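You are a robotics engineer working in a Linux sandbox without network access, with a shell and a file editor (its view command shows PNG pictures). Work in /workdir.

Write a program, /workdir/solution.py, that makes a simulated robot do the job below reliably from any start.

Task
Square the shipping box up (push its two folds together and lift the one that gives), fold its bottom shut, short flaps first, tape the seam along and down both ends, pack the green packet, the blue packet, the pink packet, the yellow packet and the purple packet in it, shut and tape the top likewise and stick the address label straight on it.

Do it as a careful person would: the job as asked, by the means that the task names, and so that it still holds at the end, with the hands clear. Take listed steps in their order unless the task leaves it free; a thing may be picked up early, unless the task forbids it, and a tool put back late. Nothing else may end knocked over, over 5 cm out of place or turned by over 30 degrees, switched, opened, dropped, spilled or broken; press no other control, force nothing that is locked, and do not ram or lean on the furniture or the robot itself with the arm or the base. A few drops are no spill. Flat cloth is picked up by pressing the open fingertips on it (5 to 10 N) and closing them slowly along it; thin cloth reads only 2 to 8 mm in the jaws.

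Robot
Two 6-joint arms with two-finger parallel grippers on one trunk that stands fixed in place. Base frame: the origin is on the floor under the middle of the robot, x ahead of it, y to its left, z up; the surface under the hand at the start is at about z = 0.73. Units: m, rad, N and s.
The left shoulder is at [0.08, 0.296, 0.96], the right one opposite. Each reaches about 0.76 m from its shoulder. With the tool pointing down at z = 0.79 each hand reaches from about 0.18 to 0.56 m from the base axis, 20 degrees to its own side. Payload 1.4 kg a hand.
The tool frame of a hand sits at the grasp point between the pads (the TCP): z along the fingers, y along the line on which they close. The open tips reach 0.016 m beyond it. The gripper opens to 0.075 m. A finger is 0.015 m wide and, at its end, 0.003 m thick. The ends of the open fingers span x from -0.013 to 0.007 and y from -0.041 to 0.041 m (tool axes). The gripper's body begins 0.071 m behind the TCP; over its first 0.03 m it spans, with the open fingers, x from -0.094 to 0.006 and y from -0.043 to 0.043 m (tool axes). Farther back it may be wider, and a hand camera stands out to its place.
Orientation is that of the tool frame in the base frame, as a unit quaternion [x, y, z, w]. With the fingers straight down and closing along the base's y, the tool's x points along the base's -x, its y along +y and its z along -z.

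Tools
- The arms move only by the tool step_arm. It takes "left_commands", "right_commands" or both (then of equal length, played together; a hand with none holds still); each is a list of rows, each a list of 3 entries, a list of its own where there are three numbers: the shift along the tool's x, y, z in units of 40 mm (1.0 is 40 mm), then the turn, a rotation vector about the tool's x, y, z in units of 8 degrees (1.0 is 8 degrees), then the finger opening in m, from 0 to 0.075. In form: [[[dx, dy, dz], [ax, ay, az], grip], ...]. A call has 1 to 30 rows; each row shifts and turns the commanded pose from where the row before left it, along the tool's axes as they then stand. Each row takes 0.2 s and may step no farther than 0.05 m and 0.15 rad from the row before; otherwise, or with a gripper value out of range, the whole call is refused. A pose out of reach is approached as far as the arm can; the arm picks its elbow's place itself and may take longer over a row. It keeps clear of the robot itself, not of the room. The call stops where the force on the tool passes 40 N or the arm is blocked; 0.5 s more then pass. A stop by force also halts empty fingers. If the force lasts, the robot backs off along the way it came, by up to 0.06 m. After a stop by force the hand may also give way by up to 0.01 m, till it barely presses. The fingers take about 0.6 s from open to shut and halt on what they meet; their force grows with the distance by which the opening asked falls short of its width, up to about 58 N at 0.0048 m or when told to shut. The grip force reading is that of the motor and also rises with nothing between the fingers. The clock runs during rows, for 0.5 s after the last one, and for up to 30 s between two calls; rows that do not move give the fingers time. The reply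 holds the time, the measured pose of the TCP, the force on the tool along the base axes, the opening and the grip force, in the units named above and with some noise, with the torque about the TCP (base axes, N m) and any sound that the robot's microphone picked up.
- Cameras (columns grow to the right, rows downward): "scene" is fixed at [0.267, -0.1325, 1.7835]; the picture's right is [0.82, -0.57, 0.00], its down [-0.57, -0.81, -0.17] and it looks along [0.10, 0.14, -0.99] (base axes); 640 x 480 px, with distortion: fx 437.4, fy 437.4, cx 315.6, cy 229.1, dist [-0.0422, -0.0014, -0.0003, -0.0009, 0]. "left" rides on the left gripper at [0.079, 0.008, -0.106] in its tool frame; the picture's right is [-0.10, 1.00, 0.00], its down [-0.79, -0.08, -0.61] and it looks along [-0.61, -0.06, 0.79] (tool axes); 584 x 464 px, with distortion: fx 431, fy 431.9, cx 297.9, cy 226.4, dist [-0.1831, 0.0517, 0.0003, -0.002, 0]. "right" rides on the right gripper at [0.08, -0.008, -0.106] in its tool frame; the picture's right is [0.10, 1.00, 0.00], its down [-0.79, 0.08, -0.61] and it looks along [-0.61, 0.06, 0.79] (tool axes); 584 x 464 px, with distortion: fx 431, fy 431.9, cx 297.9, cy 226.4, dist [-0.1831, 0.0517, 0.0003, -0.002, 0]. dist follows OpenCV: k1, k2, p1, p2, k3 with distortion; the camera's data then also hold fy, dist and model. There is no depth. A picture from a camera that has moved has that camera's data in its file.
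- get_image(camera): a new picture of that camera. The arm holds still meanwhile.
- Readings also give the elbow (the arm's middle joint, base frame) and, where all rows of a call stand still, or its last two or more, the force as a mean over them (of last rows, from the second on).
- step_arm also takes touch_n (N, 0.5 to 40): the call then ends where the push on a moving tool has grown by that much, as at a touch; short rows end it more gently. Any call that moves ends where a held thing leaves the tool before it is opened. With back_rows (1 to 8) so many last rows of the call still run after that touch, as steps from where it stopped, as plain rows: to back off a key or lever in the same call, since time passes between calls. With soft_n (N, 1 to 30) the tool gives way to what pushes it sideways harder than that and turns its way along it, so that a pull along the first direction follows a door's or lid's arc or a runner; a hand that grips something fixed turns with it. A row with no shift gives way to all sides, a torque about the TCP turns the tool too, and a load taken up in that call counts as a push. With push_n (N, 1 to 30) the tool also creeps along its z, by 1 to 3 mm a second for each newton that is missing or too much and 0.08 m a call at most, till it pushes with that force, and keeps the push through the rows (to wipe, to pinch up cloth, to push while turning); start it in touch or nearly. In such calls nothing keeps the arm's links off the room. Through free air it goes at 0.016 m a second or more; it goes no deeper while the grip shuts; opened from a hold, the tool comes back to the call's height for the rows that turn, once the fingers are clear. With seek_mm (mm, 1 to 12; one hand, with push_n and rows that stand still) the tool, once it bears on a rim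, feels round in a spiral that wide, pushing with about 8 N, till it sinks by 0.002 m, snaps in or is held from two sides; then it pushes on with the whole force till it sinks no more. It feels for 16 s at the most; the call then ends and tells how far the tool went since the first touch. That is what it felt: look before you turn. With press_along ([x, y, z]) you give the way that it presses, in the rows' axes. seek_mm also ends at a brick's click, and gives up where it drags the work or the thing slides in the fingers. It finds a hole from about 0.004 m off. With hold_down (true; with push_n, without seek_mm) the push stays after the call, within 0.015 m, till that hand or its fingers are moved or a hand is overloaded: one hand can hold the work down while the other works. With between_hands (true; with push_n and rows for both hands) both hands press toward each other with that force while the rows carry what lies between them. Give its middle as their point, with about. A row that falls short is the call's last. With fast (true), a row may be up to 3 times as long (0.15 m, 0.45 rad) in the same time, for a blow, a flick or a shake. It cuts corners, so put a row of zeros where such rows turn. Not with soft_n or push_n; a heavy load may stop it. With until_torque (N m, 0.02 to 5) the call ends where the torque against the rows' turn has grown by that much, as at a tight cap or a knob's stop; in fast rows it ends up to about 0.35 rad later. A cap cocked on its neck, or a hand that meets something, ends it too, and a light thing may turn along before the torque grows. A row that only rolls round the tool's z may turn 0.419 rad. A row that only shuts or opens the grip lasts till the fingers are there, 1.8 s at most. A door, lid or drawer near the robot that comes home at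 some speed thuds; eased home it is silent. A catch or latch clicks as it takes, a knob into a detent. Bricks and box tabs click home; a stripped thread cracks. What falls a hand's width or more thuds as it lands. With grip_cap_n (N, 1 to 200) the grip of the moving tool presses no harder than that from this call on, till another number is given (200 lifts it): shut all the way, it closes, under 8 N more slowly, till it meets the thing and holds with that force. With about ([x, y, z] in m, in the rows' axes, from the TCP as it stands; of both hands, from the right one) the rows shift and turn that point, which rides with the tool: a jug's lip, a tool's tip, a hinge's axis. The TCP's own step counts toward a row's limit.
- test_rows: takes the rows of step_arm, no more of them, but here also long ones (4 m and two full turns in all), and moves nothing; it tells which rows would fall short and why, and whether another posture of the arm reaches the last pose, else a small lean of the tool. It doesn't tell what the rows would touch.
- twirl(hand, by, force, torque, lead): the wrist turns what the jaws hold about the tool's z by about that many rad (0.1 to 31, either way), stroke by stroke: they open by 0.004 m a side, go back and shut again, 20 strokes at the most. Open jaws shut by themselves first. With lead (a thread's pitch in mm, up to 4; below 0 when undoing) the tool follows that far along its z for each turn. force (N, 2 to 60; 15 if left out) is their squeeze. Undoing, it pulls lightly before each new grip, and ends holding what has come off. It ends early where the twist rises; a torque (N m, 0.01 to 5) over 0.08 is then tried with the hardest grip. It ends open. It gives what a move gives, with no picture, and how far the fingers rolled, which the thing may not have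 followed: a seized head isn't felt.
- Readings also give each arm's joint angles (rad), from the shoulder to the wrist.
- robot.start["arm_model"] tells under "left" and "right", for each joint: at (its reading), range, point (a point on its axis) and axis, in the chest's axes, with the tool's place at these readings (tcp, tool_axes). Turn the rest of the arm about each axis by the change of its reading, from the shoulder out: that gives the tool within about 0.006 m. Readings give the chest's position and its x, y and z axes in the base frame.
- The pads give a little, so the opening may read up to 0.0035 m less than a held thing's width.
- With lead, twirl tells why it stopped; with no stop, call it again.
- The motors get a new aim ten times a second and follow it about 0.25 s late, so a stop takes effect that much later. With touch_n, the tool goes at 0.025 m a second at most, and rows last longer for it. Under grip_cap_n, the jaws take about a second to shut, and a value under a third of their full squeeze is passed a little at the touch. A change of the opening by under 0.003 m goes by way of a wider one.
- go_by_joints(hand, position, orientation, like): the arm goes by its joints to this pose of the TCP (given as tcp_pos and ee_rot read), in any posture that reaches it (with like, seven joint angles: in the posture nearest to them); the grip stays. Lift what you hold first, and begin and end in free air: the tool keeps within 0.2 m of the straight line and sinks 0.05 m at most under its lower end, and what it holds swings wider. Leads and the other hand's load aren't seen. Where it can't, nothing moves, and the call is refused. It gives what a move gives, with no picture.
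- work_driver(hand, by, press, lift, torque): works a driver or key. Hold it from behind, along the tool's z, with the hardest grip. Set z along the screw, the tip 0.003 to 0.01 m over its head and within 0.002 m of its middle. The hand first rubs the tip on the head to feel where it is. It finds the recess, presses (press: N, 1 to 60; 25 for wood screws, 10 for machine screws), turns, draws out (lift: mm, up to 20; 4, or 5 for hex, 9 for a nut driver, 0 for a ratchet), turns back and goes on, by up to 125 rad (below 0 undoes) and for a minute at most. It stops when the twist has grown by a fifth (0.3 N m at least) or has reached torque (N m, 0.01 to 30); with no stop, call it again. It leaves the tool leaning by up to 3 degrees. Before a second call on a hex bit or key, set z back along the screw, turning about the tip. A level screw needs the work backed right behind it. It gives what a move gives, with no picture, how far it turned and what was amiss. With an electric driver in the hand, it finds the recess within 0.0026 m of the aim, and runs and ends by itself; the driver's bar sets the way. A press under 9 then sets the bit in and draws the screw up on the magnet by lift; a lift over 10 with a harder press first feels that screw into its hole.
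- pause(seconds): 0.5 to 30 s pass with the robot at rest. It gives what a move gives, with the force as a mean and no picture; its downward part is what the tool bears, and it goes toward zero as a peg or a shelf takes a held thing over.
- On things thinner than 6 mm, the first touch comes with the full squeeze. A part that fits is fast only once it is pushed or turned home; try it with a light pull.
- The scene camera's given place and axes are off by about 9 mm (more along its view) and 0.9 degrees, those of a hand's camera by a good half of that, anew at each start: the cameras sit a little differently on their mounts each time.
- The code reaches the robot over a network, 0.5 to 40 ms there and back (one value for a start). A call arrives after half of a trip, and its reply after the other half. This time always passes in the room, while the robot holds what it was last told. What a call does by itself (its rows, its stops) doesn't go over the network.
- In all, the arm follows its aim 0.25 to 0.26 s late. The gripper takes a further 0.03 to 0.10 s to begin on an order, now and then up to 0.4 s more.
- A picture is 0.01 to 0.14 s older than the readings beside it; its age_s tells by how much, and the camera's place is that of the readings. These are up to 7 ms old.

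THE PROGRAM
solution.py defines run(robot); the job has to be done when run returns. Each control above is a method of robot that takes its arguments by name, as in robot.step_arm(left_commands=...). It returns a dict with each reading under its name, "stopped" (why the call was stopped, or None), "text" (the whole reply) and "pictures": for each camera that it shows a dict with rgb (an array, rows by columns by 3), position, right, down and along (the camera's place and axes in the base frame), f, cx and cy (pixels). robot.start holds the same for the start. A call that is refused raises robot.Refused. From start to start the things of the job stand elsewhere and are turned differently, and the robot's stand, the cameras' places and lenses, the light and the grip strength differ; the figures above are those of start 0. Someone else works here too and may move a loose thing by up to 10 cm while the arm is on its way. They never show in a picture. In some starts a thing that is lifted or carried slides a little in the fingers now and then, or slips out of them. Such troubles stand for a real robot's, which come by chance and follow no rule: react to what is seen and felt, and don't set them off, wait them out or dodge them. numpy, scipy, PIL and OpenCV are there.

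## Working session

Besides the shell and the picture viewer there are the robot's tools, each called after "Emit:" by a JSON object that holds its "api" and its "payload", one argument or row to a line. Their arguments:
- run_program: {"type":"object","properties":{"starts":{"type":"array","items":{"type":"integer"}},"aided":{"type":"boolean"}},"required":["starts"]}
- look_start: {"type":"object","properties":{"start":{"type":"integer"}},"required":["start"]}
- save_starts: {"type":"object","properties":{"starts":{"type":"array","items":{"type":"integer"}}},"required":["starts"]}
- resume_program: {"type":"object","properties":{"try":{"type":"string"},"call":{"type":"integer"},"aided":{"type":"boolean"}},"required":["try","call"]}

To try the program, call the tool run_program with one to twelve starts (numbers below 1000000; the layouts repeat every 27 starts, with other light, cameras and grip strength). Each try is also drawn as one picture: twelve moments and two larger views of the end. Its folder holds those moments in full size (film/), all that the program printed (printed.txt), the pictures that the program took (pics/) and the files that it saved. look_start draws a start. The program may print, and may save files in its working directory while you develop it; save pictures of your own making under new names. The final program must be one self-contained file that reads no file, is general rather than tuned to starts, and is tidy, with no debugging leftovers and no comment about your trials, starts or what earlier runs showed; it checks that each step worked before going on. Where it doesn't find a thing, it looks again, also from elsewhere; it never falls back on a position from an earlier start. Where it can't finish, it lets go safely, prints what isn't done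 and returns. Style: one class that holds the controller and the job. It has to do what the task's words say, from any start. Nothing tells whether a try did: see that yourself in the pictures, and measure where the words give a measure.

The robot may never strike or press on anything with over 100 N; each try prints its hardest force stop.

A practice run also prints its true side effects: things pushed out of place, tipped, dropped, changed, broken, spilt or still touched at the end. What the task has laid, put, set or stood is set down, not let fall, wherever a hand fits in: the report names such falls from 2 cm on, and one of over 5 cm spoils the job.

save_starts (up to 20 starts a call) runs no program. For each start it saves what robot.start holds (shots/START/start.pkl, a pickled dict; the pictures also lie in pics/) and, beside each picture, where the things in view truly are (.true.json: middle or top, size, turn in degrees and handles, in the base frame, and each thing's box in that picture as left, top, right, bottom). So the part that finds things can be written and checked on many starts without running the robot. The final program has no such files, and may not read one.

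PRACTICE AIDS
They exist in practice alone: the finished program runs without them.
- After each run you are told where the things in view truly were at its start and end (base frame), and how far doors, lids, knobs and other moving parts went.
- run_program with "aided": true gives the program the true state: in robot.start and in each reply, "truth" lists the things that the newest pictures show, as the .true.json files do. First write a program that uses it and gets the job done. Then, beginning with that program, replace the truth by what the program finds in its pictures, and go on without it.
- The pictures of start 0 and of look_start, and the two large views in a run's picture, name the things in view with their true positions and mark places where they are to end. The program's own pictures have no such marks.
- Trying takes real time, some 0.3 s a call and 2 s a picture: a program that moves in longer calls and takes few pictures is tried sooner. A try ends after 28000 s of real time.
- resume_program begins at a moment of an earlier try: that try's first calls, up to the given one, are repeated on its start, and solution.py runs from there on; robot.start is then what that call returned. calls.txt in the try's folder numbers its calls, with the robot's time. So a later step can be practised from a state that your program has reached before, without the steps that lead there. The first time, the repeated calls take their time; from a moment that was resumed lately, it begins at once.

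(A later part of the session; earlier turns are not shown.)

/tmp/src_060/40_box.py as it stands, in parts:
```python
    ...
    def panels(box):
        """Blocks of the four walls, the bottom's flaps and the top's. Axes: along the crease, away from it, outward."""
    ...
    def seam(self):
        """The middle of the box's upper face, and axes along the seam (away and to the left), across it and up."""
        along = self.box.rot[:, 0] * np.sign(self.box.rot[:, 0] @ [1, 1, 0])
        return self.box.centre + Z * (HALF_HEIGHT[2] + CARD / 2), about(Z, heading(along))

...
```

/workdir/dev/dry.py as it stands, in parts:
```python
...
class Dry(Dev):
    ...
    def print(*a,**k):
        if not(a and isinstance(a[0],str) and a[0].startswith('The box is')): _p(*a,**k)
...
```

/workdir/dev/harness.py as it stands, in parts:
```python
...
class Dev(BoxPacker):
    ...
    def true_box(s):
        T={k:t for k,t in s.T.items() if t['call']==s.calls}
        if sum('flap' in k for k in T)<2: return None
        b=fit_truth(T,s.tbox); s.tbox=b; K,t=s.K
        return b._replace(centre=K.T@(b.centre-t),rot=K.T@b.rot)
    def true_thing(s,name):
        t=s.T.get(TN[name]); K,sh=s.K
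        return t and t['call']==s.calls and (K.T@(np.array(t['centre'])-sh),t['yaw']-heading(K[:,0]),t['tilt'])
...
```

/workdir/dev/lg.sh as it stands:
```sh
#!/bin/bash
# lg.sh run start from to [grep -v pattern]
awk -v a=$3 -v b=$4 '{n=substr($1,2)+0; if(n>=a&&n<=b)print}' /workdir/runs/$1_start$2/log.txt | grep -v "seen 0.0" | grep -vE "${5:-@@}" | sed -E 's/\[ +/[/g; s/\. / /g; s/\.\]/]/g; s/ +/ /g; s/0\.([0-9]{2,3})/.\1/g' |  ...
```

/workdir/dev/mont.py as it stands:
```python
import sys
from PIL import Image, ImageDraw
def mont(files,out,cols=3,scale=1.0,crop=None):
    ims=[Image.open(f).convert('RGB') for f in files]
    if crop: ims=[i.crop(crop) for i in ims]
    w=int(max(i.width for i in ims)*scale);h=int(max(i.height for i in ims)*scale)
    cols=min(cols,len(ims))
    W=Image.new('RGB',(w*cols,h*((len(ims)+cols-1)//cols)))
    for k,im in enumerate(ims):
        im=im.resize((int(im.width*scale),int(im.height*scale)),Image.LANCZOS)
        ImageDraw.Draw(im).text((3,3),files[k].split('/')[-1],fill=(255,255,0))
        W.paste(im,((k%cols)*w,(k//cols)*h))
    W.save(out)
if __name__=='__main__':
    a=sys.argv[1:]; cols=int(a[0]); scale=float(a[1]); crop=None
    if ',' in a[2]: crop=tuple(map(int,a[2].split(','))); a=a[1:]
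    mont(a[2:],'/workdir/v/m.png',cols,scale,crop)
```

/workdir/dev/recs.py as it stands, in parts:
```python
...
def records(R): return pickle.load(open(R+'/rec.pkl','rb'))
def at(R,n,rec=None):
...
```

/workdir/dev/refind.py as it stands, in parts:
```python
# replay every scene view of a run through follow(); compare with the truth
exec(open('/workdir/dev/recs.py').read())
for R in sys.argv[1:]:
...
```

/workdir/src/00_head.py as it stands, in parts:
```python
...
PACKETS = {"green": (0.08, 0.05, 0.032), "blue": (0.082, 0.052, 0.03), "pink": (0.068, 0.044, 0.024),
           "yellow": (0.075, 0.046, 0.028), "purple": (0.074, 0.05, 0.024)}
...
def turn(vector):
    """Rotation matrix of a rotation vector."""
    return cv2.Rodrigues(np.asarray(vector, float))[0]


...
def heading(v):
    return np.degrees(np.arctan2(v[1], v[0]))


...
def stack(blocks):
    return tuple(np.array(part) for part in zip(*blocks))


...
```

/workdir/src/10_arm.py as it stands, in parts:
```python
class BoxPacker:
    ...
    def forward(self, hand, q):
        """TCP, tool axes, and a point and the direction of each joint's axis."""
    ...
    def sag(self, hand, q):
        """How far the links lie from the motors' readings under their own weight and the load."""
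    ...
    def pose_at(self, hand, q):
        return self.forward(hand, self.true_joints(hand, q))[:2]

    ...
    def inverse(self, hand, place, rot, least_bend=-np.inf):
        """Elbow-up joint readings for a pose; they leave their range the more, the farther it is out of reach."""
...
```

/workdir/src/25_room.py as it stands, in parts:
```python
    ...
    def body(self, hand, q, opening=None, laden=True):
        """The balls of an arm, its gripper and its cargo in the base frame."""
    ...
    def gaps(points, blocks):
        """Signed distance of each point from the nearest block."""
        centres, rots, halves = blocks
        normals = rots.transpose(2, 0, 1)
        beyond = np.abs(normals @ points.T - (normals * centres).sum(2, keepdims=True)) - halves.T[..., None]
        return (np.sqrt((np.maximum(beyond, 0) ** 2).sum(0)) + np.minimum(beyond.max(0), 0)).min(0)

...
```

```bash
cd /workdir && grep edge runs/060_start128/log.txt | cut -c1-300; W=230 dev/lg.sh 060 128 179 185 'see '; W=230 dev/lg.sh 060 128 314 318 'see '; W=230 dev/lg.sh 060 128 379 396 'see |travel' | cut -c1-200;  W=200 dev/lg.sh 060 128 553 572 'see |travel|  T '; cat > /tmp/g.py <<'E'
exec(open('/workdir/dev/recs.py').read())
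rec=records('runs/060_start128')
for r in rec:
    if r['n'] in(184,185,315,316): print(r['n'],r['reply']['text'][-420:].replace('\n',' | ')[-330:],'\n  aim',r['snap']['aim']['left'],'goal',r['snap']['goal']['left'])
E
python3 /tmp/g.py; python3 dev/mont.py 2 0.9 runs/060_start128/v0413_scene.png runs/060_start128/v0563_scene.png || ls runs/060_start128/v04[01]* runs/060_start128/v056*
```

```text
#58 edge 0.305 leaflet [0.768 0.125 0.729] box [0.475 0.119 0.736] -4 {'label': [0.52, -0.19], 'gun': [0.56, 0.42], 'green': [0.71, 0.26], 'blue': [0.69, 0.14], 'pink': [0.66, 0.04], 'yellow': [0.69, -0.07], 'purple': [0.36, -0.13]}
#179 take_gun 429.2 |l [.426 .622 .808] e[-3 -1 -6] 0.8d F[-1 -0 1] g22.0/52 
#179 T box [.396 .076 .866] d[-1 2 -0] rot[0 -0 -0] skew 90 90 90 90 90 gun slip [3 -1 1]
#180 travel 441.1 |l [.307 .069 1.164] e[-1 1 0] 0.3d F[0 0 -0] g22.0/52 
#181 travel 442.9 |l [.245 -.025 1.163] e[0 1 -2] 0.8d F[1 -1 -0] g22.0/52 
#183 SIGHT shift 8.4 turned -2.0 true piv -0.9 roller off [-6 -4 -0]
#184 tape_seam 446.2 |l [.244 -.022 1.083] e[-1 3 -5] 1.3d F[2 -3 -1] g22.0/52 
#184 T box [.396 .076 .866] d[-1 1 -0] rot[0 0 -0] skew 90 90 90 90 90 gun slip [-7 -3 2] roller [-147 7 -34]
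#185 tape_seam 450.0 |l [.258 -.019 1.063] e[1 -2 -37] 0.6d F[-10 28 2] g22.0/52 left hand out of reach, approached as far as the arm can: row 16 (row 16: the arm would meet the other arm; short by .02 m and .017 rad) heard: rip
#185 T box [.396 .076 .866] d[-1 2 -0] rot[-0 -0 -0] skew 90 90 90 90 90 gun slip [-6 1 3] roller [-134 -4 -54]
#185 SETBACK a pose is out of reach heed_stop < send < move < roll_tape < tape_seam < seal
#185 RECOVER True True
#314 SIGHT shift 1.6 turned -0.0 true piv -0.3 roller off [-6 -3 -0]
#315 tape_seam 798.6 |l [.22 .002 1.08 ] e[-2 2 -9] 1.7d F[1 -2 -1] g22.0/52 
#315 T box [.374 .103 .866] d[-1 1 -0] rot[-0 -0 -0] skew 88 90 90 90 90 gun slip [-7 -3 1] roller [-148 8 -38]
#316 tape_seam 803.5 |l [.233 .01 1.107] e[-1 2 5] 1.2d F[7 0 -2] g22.0/52 heard: rip, rip
#316 T box [.375 .102 .866] d[0 0 -0] rot[0 -0 0] skew 88 90 90 90 90 gun slip [-6 1 0] roller [-134 -2 -12]
#317 tape_seam 806.3 |l [.259 .022 1.133] e[1 0 0] 0.1d F[0 -0 -2] g22.0/51 
#317 T box [.375 .102 .866] d[0 0 -0] rot[0 -0 0] skew 88 90 90 90 90 gun slip [-7 -2 0] roller [-106 -1 15]
#318 tape_seam 808.0 |l [.26 .023 1.125] e[2 1 -6] 1.2d F[-1 0 -5] g22.0/52 heard: rip
#318 T box [.375 .102 .866] d[0 0 -0] rot[0 -0 0] skew 88 90 90 90 90 gun slip [-8 0 -0] roller [-103 2 7]
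#379 T box [.381 .119 .782] d[5 -0 0] rot[-0 -0 -2] skew 88 0 -0 0 1
#379 PLACE green left held 0 .47 [3.434 3.222 3.429 .002 .007 48 29.383 11.187 .009 -.002]
#379 PLACE green right held 0 -.11 [23.03 -.848 .018 .004 .001 26.183 -21.061 -1.226 -.047 .02 ]
#379 PLACE green left held 52 .46 [.779 1.01 .145 -0 .005 -11.59 40 11.864 -0 -.026]
#379 APPROACH grasp green left .72 [52 18 3.08]
#384 grasp 973.9 |l [.711 .265 .766] e[3 -0 9] 1.9d F[0 -0 -2] g71.6/0 
#384 T box [.381 .119 .782] d[5 -0 0] rot[-0 0 -2] skew 88 0 -0 0 1
#385 grasp 976.2 |l [.711 .265 .763] e[3 -0 5] 1.8d F[-0 -0 -2] g51.3/19 
#385 T box [.381 .119 .782] d[5 -0 0] rot[-0 0 -2] skew 88 0 -0 0 1
#386 grasp 977.4 |l [.701 .265 .789] e[-7 -1 -14] 1.6d F[-1 0 1] g51.5/18 
#386 T box [.381 .119 .782] d[5 -0 0] rot[-0 0 -2] skew 88 0 -0 0 1 green in hand [8 -8 18] yaw -51 tilt 3
#388 set_down 983.9 |l [.391 .099 .853] e[18 -7 12] 4.9d F[-1 1 -2] g51.4/18 
#388 T box [.281 .129 .78 ] d[-95 10 -2] rot[-2 -16 8] skew 88 0 -0 0 7 green in hand [5 1 23] yaw -102 tilt 49
#389 set_down 985.6 |l [.397 .089 .815] e[33 -14 20] 9.4d F[-3 2 -2] g51.4/18 
#389 T box [.27 .128 .778] d[-106 9 -4] rot[-1 -11 7] skew 88 0 -0 0 10 green in hand [2 2 22] yaw -96 tilt 46
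#390 set_down 987.9 |l [.406 .102 .794] e[38 -12 19] 9.6d F[-4 1 0] g51.4/4 
#390 T box [.266 .13 .778] d[-110 11 -4] rot[-1 -9 8] skew 88 0 -0 0 4 green in hand [3 2 23] yaw -94 tilt 44
#391 set_down 989.2 |l [.409 .101 .796] e[42 -13 21] 10.3d F[-4 1 -1] g57.0/0 
#391 T box [.266 .129 .778] d[-110 11 -4] rot[-1 -9 8] skew 88 0 -0 0 2
#392 fetch 992.0 |l [.412 .108 .81 ] e[10 -5 8] 3.1d F[-0 1 -2] g0.0/38 
#392 T box [.273 .126 .779] d[-103 7 -3] rot[-2 -11 8] skew 88 0 -0 0 3
#393 fetch 994.3 |l [.431 .107 .796] e[50 -10 27] 13.4d F[-8 -0 1] g73.8/0 
#393 T box [.265 .127 .778] d[-111 8 -4] rot[-1 -9 8] skew 88 0 -0 0 2
#394 fetch 997.3 |l [.39 .115 1.001] e[-1 3 -1] 0.5d F[-2 -0 2] g58.4/0 
#394 T box [.289 .116 .784] d[-87 -3 1] rot[-3 -20 8] skew 88 0 -0 2 1
#553 PLACE yellow left held 0 .62 [-1.006 6.432 -.405 .004 .014 48 15.149 9.848 -.05 -.001]
#553 PLACE yellow right held 0 .72 [1.083 5.887 .34 0 .014 32.661 -3.747 4.648 .006 -.018]
#553 APPROACH drag yellow left .99 [-.01 -0 -66.99 -12.14 53.12 15.96]
#559 drag 1400.1 |l [.674 -.082 .767] e[-4 3 -2] 0.9d F[0 -0 -5] g0.0/40 
#560 drag 1405.5 |l [.519 .059 .795] e[-3 3 -3] 0.7d F[-0 0 1] g0.0/40 
#563 DRAGGED yellow [.69 -.07] [.69 -.07]
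#563 APPROACH drag yellow left 1.14 [-0 0 66.95 -42.77 53.52 2.08]
#568 drag 1423.4 |l [.683 -.067 .767] e[-4 3 -1] 0.5d F[-0 0 -5] g0.0/40 
#569 drag 1428.7 |l [.519 .065 .795] e[-3 3 -2] 0.6d F[-0 0 1] g0.0/40 
#572 DRAGGED yellow [.69 -.07] [.685 -.066]
#572 APPROACH drag yellow left 1.14 [-0 0 -99.46 -21.95 51.18 19.46]
184 right_finger_force: 0.0 | right_joint angles: [0.773, 0.684, 0.0, 1.237, 0.468, 0.979, -0.599] | right_elbow: [0.1924, -0.171, 1.1672] | left joints allow a turn about the tool's z of: [2.094, -1.92] | chest position: [-0.0, -0.0001, 0.96] | chest axes: [[1.0, 0.0, 0.0001], [0.0, 1.0, 0.0], [-0.0001, 0.0, 1.0]] | stops so far: 2 
  aim [ 1.006 -0.517  2.376 -0.15   1.65   0.062] goal [ 1.002 -0.501  2.388 -0.062  1.647  0.058]
185  | right_joint angles: [0.773, 0.684, 0.0, 1.239, 0.468, 0.979, -0.599] | right_elbow: [0.1924, -0.171, 1.1672] | left joints allow a turn about the tool's z of: [1.92, -2.094] | chest position: [-0.0001, -0.0002, 0.96] | chest axes: [[1.0, 0.0, 0.0002], [0.0, 1.0, 0.0001], [-0.0002, -0.0001, 1.0]] | heard: rip | stops so far: 2 
  aim [ 0.914 -0.533  2.304 -0.094  1.653 -0.053] goal [ 0.937 -0.505  2.339 -0.01   1.582  0.046]
315 right_finger_force: 0.1 | right_joint angles: [0.81, 0.684, 0.0, 1.243, 0.435, 1.012, -0.553] | right_elbow: [0.1891, -0.1637, 1.1648] | left joints allow a turn about the tool's z of: [2.094, -1.92] | chest position: [-0.0, -0.0001, 0.96] | chest axes: [[1.0, 0.0, 0.0001], [0.0, 1.0, 0.0], [-0.0001, 0.0, 1.0]] | stops so far: 2 
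  aim [ 1.041 -0.688  2.478 -0.12   1.682  0.061] goal [ 1.038 -0.666  2.489 -0.037  1.676  0.06 ]
316 ght_joint angles: [0.81, 0.684, 0.0, 1.243, 0.435, 1.012, -0.553] | right_elbow: [0.1891, -0.1637, 1.1648] | left joints allow a turn about the tool's z of: [1.92, -2.094] | chest position: [-0.0001, -0.0002, 0.96] | chest axes: [[1.0, 0.0, 0.0002], [0.0, 1.0, 0.0001], [-0.0002, -0.0001, 1.0]] | heard: rip, rip | stops so far: 2 
  aim [ 0.937 -0.691  2.401 -0.074  1.67  -0.059] goal [ 0.96  -0.668  2.438  0.015  1.598  0.049]
```

```bash
cd /workdir && W=230 dev/lg.sh 060 128 385 388 'see '; cat > /tmp/g.py <<'E'
exec(open('/workdir/dev/recs.py').read())
R='runs/060_start128'; rec=records(R); d=at(R,386,rec); h='left'
print(d.box.centre,heading(d.seam()[1][:,0]),d.fixed[-2],d.things['gun'][0])
place,rot=d.forward(h,d.aim[h])[:2]; off=d.offset[h].copy()
size=np.array(PACKETS['green'])
for n in (387,388):
    r=[x for x in rec if x['n']==n][0]
    for i,(s,t,g) in enumerate(r['kw']['left_commands']):
        place=place+rot@np.array(s)*0.04; rot=rot@turn(np.radians(np.array(t)*8))
        d.offset[h]=np.zeros(6); q=d.inverse(h,place,rot); q=q+d.sag(h,q); d.offset[h]=off
        p,Rr=d.pose_at(h,q); B=d.body(h,q,0.051); gp=d.gaps(B[:,:3],stack(d.panels(d.box)))-B[:,3]; k=gp.argmin()
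        if i%2==0: print(n,i,p.round(3),'gap %.0f'%(gp[k]*1000),((B[k,:3]-p)@Rr*1000).round(0),'at',((B[k,:3]-d.seam()[0])@d.seam()[1]*1000).round(0),'tip',((p+Rr[:,2]*0.015-d.seam()[0])@d.seam()[1]*1000).round(0),q.round(2))
E
python3 /tmp/g.py | sed -E 's/\[ +/[/g; s/\. / /g; s/\.\]/]/g; s/ +/ /g'
```

```text
#385 grasp 976.2 |l [.711 .265 .763] e[3 -0 5] 1.8d F[-0 -0 -2] g51.3/19 
#385 T box [.381 .119 .782] d[5 -0 0] rot[-0 0 -2] skew 88 0 -0 0 1
#386 grasp 977.4 |l [.701 .265 .789] e[-7 -1 -14] 1.6d F[-1 0 1] g51.5/18 
#386 T box [.381 .119 .782] d[5 -0 0] rot[-0 0 -2] skew 88 0 -0 0 1 green in hand [8 -8 18] yaw -51 tilt 3
#387 travel 981.4 |l [.383 .118 .988] e[-9 6 -14] 2.4d F[-1 0 2] g51.5/18 
#388 set_down 983.9 |l [.391 .099 .853] e[18 -7 12] 4.9d F[-1 1 -2] g51.4/18 
#388 T box [.281 .129 .78 ] d[-95 10 -2] rot[-2 -16 8] skew 88 0 -0 0 7 green in hand [5 1 23] yaw -102 tilt 49
[0.376 0.119 0.782] 77.61259314192111 (array([0.853, 0.119, 0.876]), array([[0.866, 0.072, 0.495],
 [-0.063, 0.997, -0.036],
 [-0.496, 0 , 0.868]]), array([0.003, 0.33 , 0.17 ])) [0.493 0.62 0.759]
387 0 [0.698 0.234 0.828] gap 78 [41 -218 -376] at [159 98 194] tip [176 -299 -17] [-0.05 1.21 0.7 0.62 1.07 -0.63]
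387 2 [0.666 0.181 0.876] gap 84 [55 -22 -149] at [179 -138 113] tip [119 -279 31] [0.09 0.99 0.91 0.64 1.28 -0.69]
387 4 [0.618 0.14 0.924] gap 49 [96 -21 -103] at [147 -113 115] tip [71 -241 78] [0.23 0.77 1.12 0.67 1.49 -0.75]
387 6 [0.559 0.116 0.968] gap 70 [2 -42 -44] at [18 -122 146] tip [36 -188 122] [0.38 0.55 1.33 0.7 1.7 -0.82]
387 8 [0.493 0.108 1.009] gap 70 [3 -22 11] at [11 -108 152] tip [16 -126 163] [0.53 0.32 1.54 0.72 1.91 -0.88]
387 10 [0.458 0.111 1.028] gap 86 [4 -22 12] at [10 -74 169] tip [12 -92 182] [0.6 0.2 1.65 0.74 2.02 -0.91]
387 12 [0.41 0.112 1.01 ] gap 88 [-7 -22 12] at [-6 -27 151] tip [3 -44 164] [0.71 0.12 1.81 0.77 2.11 -0.97]
388 0 [0.388 0.115 1.002] gap 79 [-95 -49 -51] at [-104 45 158] tip [2 -22 157] [0.77 0.07 1.9 0.78 2.15 -0.99]
388 2 [0.389 0.11 0.967] gap 60 [-95 -49 -51] at [-108 45 140] tip [-3 -22 119] [0.71 0.17 1.83 0.86 1.99 -0.99]
388 4 [0.385 0.109 0.933] gap 42 [-96 -50 -51] at [-108 49 121] tip [-6 -16 84] [0.67 0.26 1.79 0.92 1.84 -1.02]
388 6 [0.381 0.108 0.898] gap 25 [-96 -51 -52] at [-107 50 102] tip [-9 -10 49] [0.62 0.37 1.73 0.98 1.7 -1.05]
388 8 [0.38 0.104 0.859] gap 11 [-96 -52 -52] at [-109 48 73] tip [-14 -8 9] [0.6 0.48 1.73 0.95 1.62 -1.08]
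```

```bash
cd /workdir && cat > /tmp/g.py <<'E'
exec(open('/workdir/dev/recs.py').read())
R='runs/060_start128'; rec=records(R)
for n in (386,387,388):
    d=at(R,n,rec); b=d.true_box(); r=[x for x in rec if x['n']==n][0]
    print(n,b and b.centre,b and b.flaps[1],len(r['reply'].get('truth') or []),r['reply'].get('heard'),d.true_thing('green'))
print(d.K)
E
python3 /tmp/g.py; ls runs/060_start128/pics | sed -n '1,3p'; ls runs/060_start128/pics | wc -l;  ls runs/060_start128/v03[789]*; python3 dev/mont.py 2 0.9 runs/060_start128/v0381_scene.png runs/060_start128/v0396_scene.png
```

```text
386 [0.381 0.119 0.782] [ 0.4 -0.5  0.4  0.9] 16 None (array([0.702, 0.253, 0.771]), np.float64(-51.32094847429008), 3)
387 [0.292 0.129 0.784] [ 0.4 -0.5  0.4  1.5] 16 None (array([0.385, 0.139, 0.95 ]), np.float64(-56.32094847429008), 70)
388 [0.281 0.129 0.78 ] [ 0.4 -0.5  0.4  7. ] 16 None (array([0.395, 0.102, 0.83 ]), np.float64(-102.32094847429008), 49)
(array([[ 0.997, -0.075,  0.   ],
       [ 0.075,  0.997, -0.   ],
       [-0.   ,  0.   ,  1.   ]]), array([ 0.   , -0.004,  0.   ]))
000_left.json
000_left.png
000_right.json
510
runs/060_start128/v0371_scene.png
runs/060_start128/v0377_scene.png
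runs/060_start128/v0379_scene.png
runs/060_start128/v0381_scene.png
runs/060_start128/v0383_left.png
runs/060_start128/v0396_scene.png
runs/060_start128/v0397_scene.png
runs/060_start128/v0398_scene.png
```

```bash
cd /workdir; wc -l src/*; cat dev/mk.py; cat src/00_head*
```

```text
   193 src/00_head.py
   118 src/10_arm.py
   169 src/20_move.py
   236 src/25_room.py
   192 src/30_calib.py
   144 src/35_see.py
    61 src/40_box.py
   159 src/42_find.py
   126 src/45_square.py
   136 src/50_turn.py
   168 src/55_flaps.py
   144 src/60_gun.py
   147 src/65_tape.py
   224 src/70_pack.py
    83 src/75_label.py
    61 src/80_job.py
  2361 total
#!/usr/bin/env python3
"""mk.py [exp.py] [runs/X/ck_NN.pkl | runs/X@call] [stop=N] | final"""
import sys,glob,pickle,base64,zlib
src=''.join(open(f).read() for f in sorted(glob.glob('/workdir/src/*.py')))
saved=''; extra=''
for a in sys.argv[1:]:
    if a.endswith('.py'): extra+=open(a).read()
    elif a.startswith('stop='): extra+='\nSTOP=%s\n'%a[5:]
    elif a!='final':
        if '@' in a:
            R,n=a.split('@'); n=int(n); d=pickle.load(open(R+'/ck_end.pkl','rb')); rec=[r for r in pickle.load(open(R+'/rec.pkl','rb')) if r['n']<=n]
            d.update(rec[-1]['snap']); d['state']=[x for x in rec if 'left_tcp_pos' in x['reply']][-1]['reply']
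        else: d=pickle.load(open(a,'rb'))
        saved=base64.b64encode(zlib.compress(pickle.dumps(d))).decode(); print('resume at call',d['calls'])
if 'final' not in sys.argv: src=src.split('\n\ndef run(robot)')[0]+open('/workdir/dev/harness.py').read()+extra+'\nSAVED=%r\n'%saved
compile(src,'s','exec'); open('/workdir/solution.py','w').write(src)
"""Square up, tape, pack, close and label a shipping box with two soft six-joint arms."""
from collections import namedtuple
from contextlib import contextmanager, suppress
from functools import lru_cache, partial

import cv2
import numpy as np
from scipy.spatial.distance import cdist
from scipy.spatial.transform import Rotation

HANDS = ("left", "right")
SIDE = {"left": 1.0, "right": -1.0}
OTHER = {"left": "right", "right": "left"}
JOINTS = [0, 1, 3, 4, 5, 6]
X, Y, Z = np.eye(3)
CORNERS = np.array([(u, v, w) for u in (-1, 1) for v in (-1, 1) for w in (-1, 1)], float)
OPEN = 0.075
TABLE = 0.73
ARM_ROOT, SHOULDER = np.array([0.06, 0.3, 0.0]), 0.02  # the left arm's upright axis from the chest; the shoulder from it
LINKS = np.array([[0.0, 0.0, 0.264], [-0.06, 0.0, 0.245], [0.0, 0.0, 0.074]])  # of an arm that points straight up
WRIST_TO_TCP = np.array([0.044, 0.0, 0.1662])
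FINGER = np.array([(0.012, -0.0045, 0.02), (0.012, 0.0105, 0.02), (-0.02, -0.0045, 0.02), (0.012, 0.0245, -0.06),
                   (-0.07, -0.0045, -0.07), (0.012, -0.0045, -0.07), (-0.07, 0.0525, -0.07)])  # a hull round a shut finger
STIFFNESS = np.array([80.0, 80.0, 80.0, 10.0, 10.0, 10.0])  # N m per rad
MOST_STRAIN = 0.465  # rad by which the aim may be turned beyond the hand
MOST_LAG = (0.05, 0.004)  # how far the aim may stay beyond the hand before the arm counts as blocked, and how much more per N
FRICTION = np.array([0.005, 0.012, 0.0125, 0.009, 0.008, 0.007])  # rad by which a joint trails its aim

# Postures (joint readings, the same for both arms): out of the way, and a tour that shows every joint's offset.
PARK = np.array([-0.45, -0.5, 1.9, 1.1, 1.57, 0.0])
TOUR = np.array([[0.0, -0.5, 1.9, 1.2, 1.5, -1.7], [0.7, -0.1, 2.4, 0.1, 2.2, -1.7], [0.9, 0.7, 1.2, 1.1, 2.3, -1.8],
                 [0.7, 0.7, 1.1, 0.9, 1.4, -1.3], [-0.1, 0.7, 1.4, 1.2, 0.8, -0.1], [0.4, 0.0, 2.3, 0.0, 0.8, 1.8],
                 [-0.1, 0.5, 1.4, 1.4, 0.8, 1.8], [0.9, 0.5, 1.1, 1.3, 1.8, 1.6], [0.3, 0.0, 1.7, 1.3, 1.5, 0.3]])

# A waypoint: the TCP, the tool's axes, the opening (None keeps it) and the force (and torque) to push with.
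Way = namedtuple("Way", "place rot opening push", defaults=(None, (0.0, 0.0, 0.0)))

# The outcome of a search: how roomy the best route is, the route, its joint readings and its parameters.
Choice = namedtuple("Choice", "score route path values")

# The outcome of a look: whether the thing was recognised, how well, what share of it is in sight, and its pose.
Sighting = namedtuple("Sighting", "sure merit seen pose")

# The box. Its axes run along the seam, from the front wall to the back wall, and from the bottom to the top.
# Walls are in the order left, right, front, back; flaps[0] are the bottom's angles (0 open, 90 shut), flaps[1] the top's.
Box = namedtuple("Box", "centre rot skew flaps")
LENGTH, WIDTH, CARD, FLAP = 0.24, 0.17, 0.0035, 0.086
END = LENGTH / 2 + CARD
SHORT, LONG = (0, 1), (2, 3)
HALF_HEIGHT = np.array([0.047, 0.047, 0.0505, 0.0505])
REACH = (0.066, 0.066, 0.07, 0.07)  # how far from its crease a flap is pushed
SPRUNG = 50  # the angle to which long flaps spring back
OVERFOLD = 146  # the angle at which the short flaps are held, so that they spring back to shut
SPREAD = 0.055  # the opening with which one hand holds both long flaps
CREASE = ([0, 16, 60, 100, 150], [0, 1.9, 2.1, 1.7, 1.1])  # a flap's angle, and its moment in N m per m of crease
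SQUEEZE = 7.0  # with which both hands hold the box to roll it
ROLLING, LIFTS = np.r_[0, 0, np.linspace(0, 1, 7), 1, 1], np.r_[0, 0, [0.03] * 7, 0, 0]  # the stages of a roll
FLOOR = TABLE + 2 * CARD

PACKETS = {"green": (0.08, 0.05, 0.032), "blue": (0.082, 0.052, 0.03), "pink": (0.068, 0.044, 0.024),
           "yellow": (0.075, 0.046, 0.028), "purple": (0.074, 0.05, 0.024)}
# The short flaps stay shut only if they are bent far down inside, so the packets lie in two layers across the box's middle.
# A slot is a place along the seam, across it and above the floor, and a turn from the seam.
SLOTS = {"green": (0.0, 0.008, 0.0, 0), "blue": (0.0, -0.055, 0.0, 0), "pink": (0.0, 0.002, 0.0, 0),
         "yellow": (0.0, 0.041, 0.032, 90), "purple": (0.0, -0.041, 0.03, 90)}
# The hand can't set packets down at the long walls, so it pushes them there by opening its fingers beside them.
# The fingertips' steps are given as a place across the seam, a height and an opening.
SHOVES = {"green": ((-0.03, 0.05, 0.0), (-0.03, 0.017, 0.0), (-0.015, 0.017, 0.03), (-0.008, 0.017, OPEN), (-0.008, 0.05, 0.06)),
          "blue": ((0.004, 0.05, 0.0), (0.004, 0.017, 0.0), (0.002, 0.017, 0.03), (0.0, 0.017, 0.06), (0.0, 0.05, 0.05))}
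NAMES = {name: name + " packet" for name in PACKETS} | {"box": "box", "gun": "tape gun", "label": "label"}
PACKING = (0.355, 0.09, 74)  # the box's place and the heading of its seam with which both hands best reach into it
ENTRY = (0, 0.14, 0.27, 0.39, 0.5, 0.64, 0.78, 0.89, 1)  # the stages of the way down into the box
BITE = 0.014  # how far below a packet's top the fingertips go

LABEL = np.array([0.114, 0.076])
PINCH = 0.015  # how much of the label's end the fingers take

# The tape gun lying on its side: x to its nose, z up, from the middle of its outline.
ROLLER, ROLLER_RADIUS = np.array([0.139, -0.051, 0.0]), 0.012
ROLL, ROLL_RADIUS = np.array([0.035, 0.008, 0.0]), 0.054
HANDLE = np.array([-0.055, -0.0175, -0.019])  # where the fingertips go
RIM, RIM_RADIUS = np.array([0.0345, 0.01, 0.024]), 0.056  # the upper edge of the roll
FOOT = np.linspace([-0.0265, -0.027, -0.024], [-0.0265, -0.019, -0.024], 5)  # the front edge of the handle's foot
LEANS = {False: (15, 45), True: (-15, 30)}  # with which the hand clears the roll, in a forward grasp and a backward one
BACKWARD_LEAN = 8.0
TAILS = (0.055, 0.047)  # how far the bottom's tape and the top's go down the end walls
WALL_PRESS, TOP_PRESS = 4.7, 6.0  # enough to stick the tape, too little to twist the gun in the jaws
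HOLD_PRESS = 13.5  # with which the right hand holds the box meanwhile
LAST_TILT, CUT_TILT = -52.0, -28.0  # on the far wall the blade stands clear at the first and bites at the second
GUN_MASS, GUN_BALANCE, GUN_HEIGHT = 0.47, np.array([-0.01, -0.005, 0.0]), 0.029

# The palest colours that count fully, as the logarithms of red and of blue over green, against the table's grey.
HUES = {"green": (-0.24, -0.19), "blue": (-0.15, 0.13), "pink": (0.16, 0.057), "yellow": (0.05, -0.36), "purple": (0.06, 0.11),
        "box": (0.11, -0.19), "gun": (0.5, -0.075)}
CELL = 0.003  # of a plan: a picture as it falls on a level plane, rows along x and columns along y
PLAN_X, PLAN_Y = np.arange(0.05, 0.95, CELL), np.arange(-0.45, 0.85, CELL)

# Solid things are blocks: a centre, axes and half sizes. A loose thing has them in its own frame, whose origin
# is so high, and is known by the outline of its coloured parts.
UPRIGHT = np.eye(3)
FIXED = [(np.array([0.5, 0.0, TABLE - 0.5]), UPRIGHT, np.array([2.0, 2.0, 0.5])),
         (np.array([0.055, 0.0, 0.85]), UPRIGHT, np.array([0.115, 0.41, 0.04])),
         (np.array([-0.02, 0.0, 1.3]), UPRIGHT, np.array([0.04, 0.04, 0.45])),
         *((ARM_ROOT * [1, side, 1] + Z * 0.94, UPRIGHT, np.array([0.042, 0.042, 0.06])) for side in (1, -1))]
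HEIGHTS = {name: TABLE + size[2] / 2 for name, size in PACKETS.items()} | {"gun": TABLE + GUN_HEIGHT, "label": TABLE + 0.075}
SOLIDS = {name: [(np.zeros(3), UPRIGHT, np.array(size) / 2)] for name, size in PACKETS.items()} | {
    "label": [((0.026, 0.0, -0.0375), UPRIGHT, (0.059, 0.06, 0.0375)), ((-0.028, 0.0, -0.013), UPRIGHT, (0.029, 0.038, 0.015))],
    "gun": [((-0.093, -0.017, 0.0), UPRIGHT, (0.062, 0.012, 0.016)), (ROLL, UPRIGHT, (ROLL_RADIUS, ROLL_RADIUS, GUN_HEIGHT)),
            ((0.115, -0.03, 0.0), UPRIGHT, (0.038, 0.033, GUN_HEIGHT))]}
OUTLINES = SOLIDS | {
    "label": [(np.zeros(3), UPRIGHT, (*LABEL / 2, 0.0003))],
    "gun": [((-0.09, -0.0175, 0.0), UPRIGHT, (0.063, 0.009, 0.015))] + [
        (ROLL + Z * (GUN_HEIGHT - 0.002), Rotation.from_euler("z", yaw, degrees=True).as_matrix(), (0.0365, 0.0065, 0.001))
        for yaw in range(0, 180, 20)]}
BERTH = 0.016  # the room that moving parts want around them
TRIES = 7  # of each step of the job


class Setback(Exception):
    """A step can't be done as things stand."""


class Halted(Setback):
    """The robot has ended a move early without touching anything."""


def unit(v):
    v = np.asarray(v, float)
    return v / np.sqrt(v @ v)


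def turn(vector):
    """Rotation matrix of a rotation vector."""
    return cv2.Rodrigues(np.asarray(vector, float))[0]


def spun(axis, angles):
    """Rotation matrices about the x, y or z axis (0, 1, 2)."""
    out, i, k = np.zeros(np.shape(angles) + (3, 3)), (axis + 1) % 3, (axis + 2) % 3
    cos, sin = np.cos(angles), np.sin(angles)
    out[..., axis, axis], out[..., i, i], out[..., k, k], out[..., k, i], out[..., i, k] = 1, cos, cos, sin, -sin
    return out


def about(axis, degrees):
    return turn(unit(axis) * np.radians(degrees))


def turn_of(matrix):
    """Rotation vector of a rotation matrix."""
    return Rotation.from_matrix(matrix).as_rotvec()


def axes(z, y):
    """Tool axes with the fingers along z, closing as nearly as possible along y."""
    z = unit(z)
    y = unit(y - z * np.dot(y, z))
    return np.array([cross(y, z), y, z]).T


def leaning(forward, leftward, spin=0.0):
    """Tool axes with the fingers down, leaning toward +x and +y and spun about the vertical by so many degrees."""
    return axes([np.tan(np.radians(forward)), np.tan(np.radians(leftward)), -1], about(Z, spin) @ Y)


def heading(v):
    return np.degrees(np.arctan2(v[1], v[0]))


def touch(point, rot, opening=None, push=(0.0, 0.0, 0.0)):
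    """The waypoint that brings the fingertips to a point."""
    return Way(point - rot[:, 2] * 0.015, rot, opening, np.array(push, float))


def skew(v):
    out = np.zeros(v.shape[:-1] + (3, 3))
    out[..., 2, 1], out[..., 0, 2], out[..., 1, 0] = v[..., 0], v[..., 1], v[..., 2]
    return out - np.swapaxes(out, -1, -2)


def cross(a, b):
    return a[..., [1, 2, 0]] * b[..., [2, 0, 1]] - a[..., [2, 0, 1]] * b[..., [1, 2, 0]]


def stack(blocks):
    return tuple(np.array(part) for part in zip(*blocks))


def placed(blocks, centre, rot):
    """Blocks that are given in a thing's own frame, in the base frame."""
    return [(centre + rot @ middle, rot @ own, np.array(half)) for middle, own, half in blocks]
```

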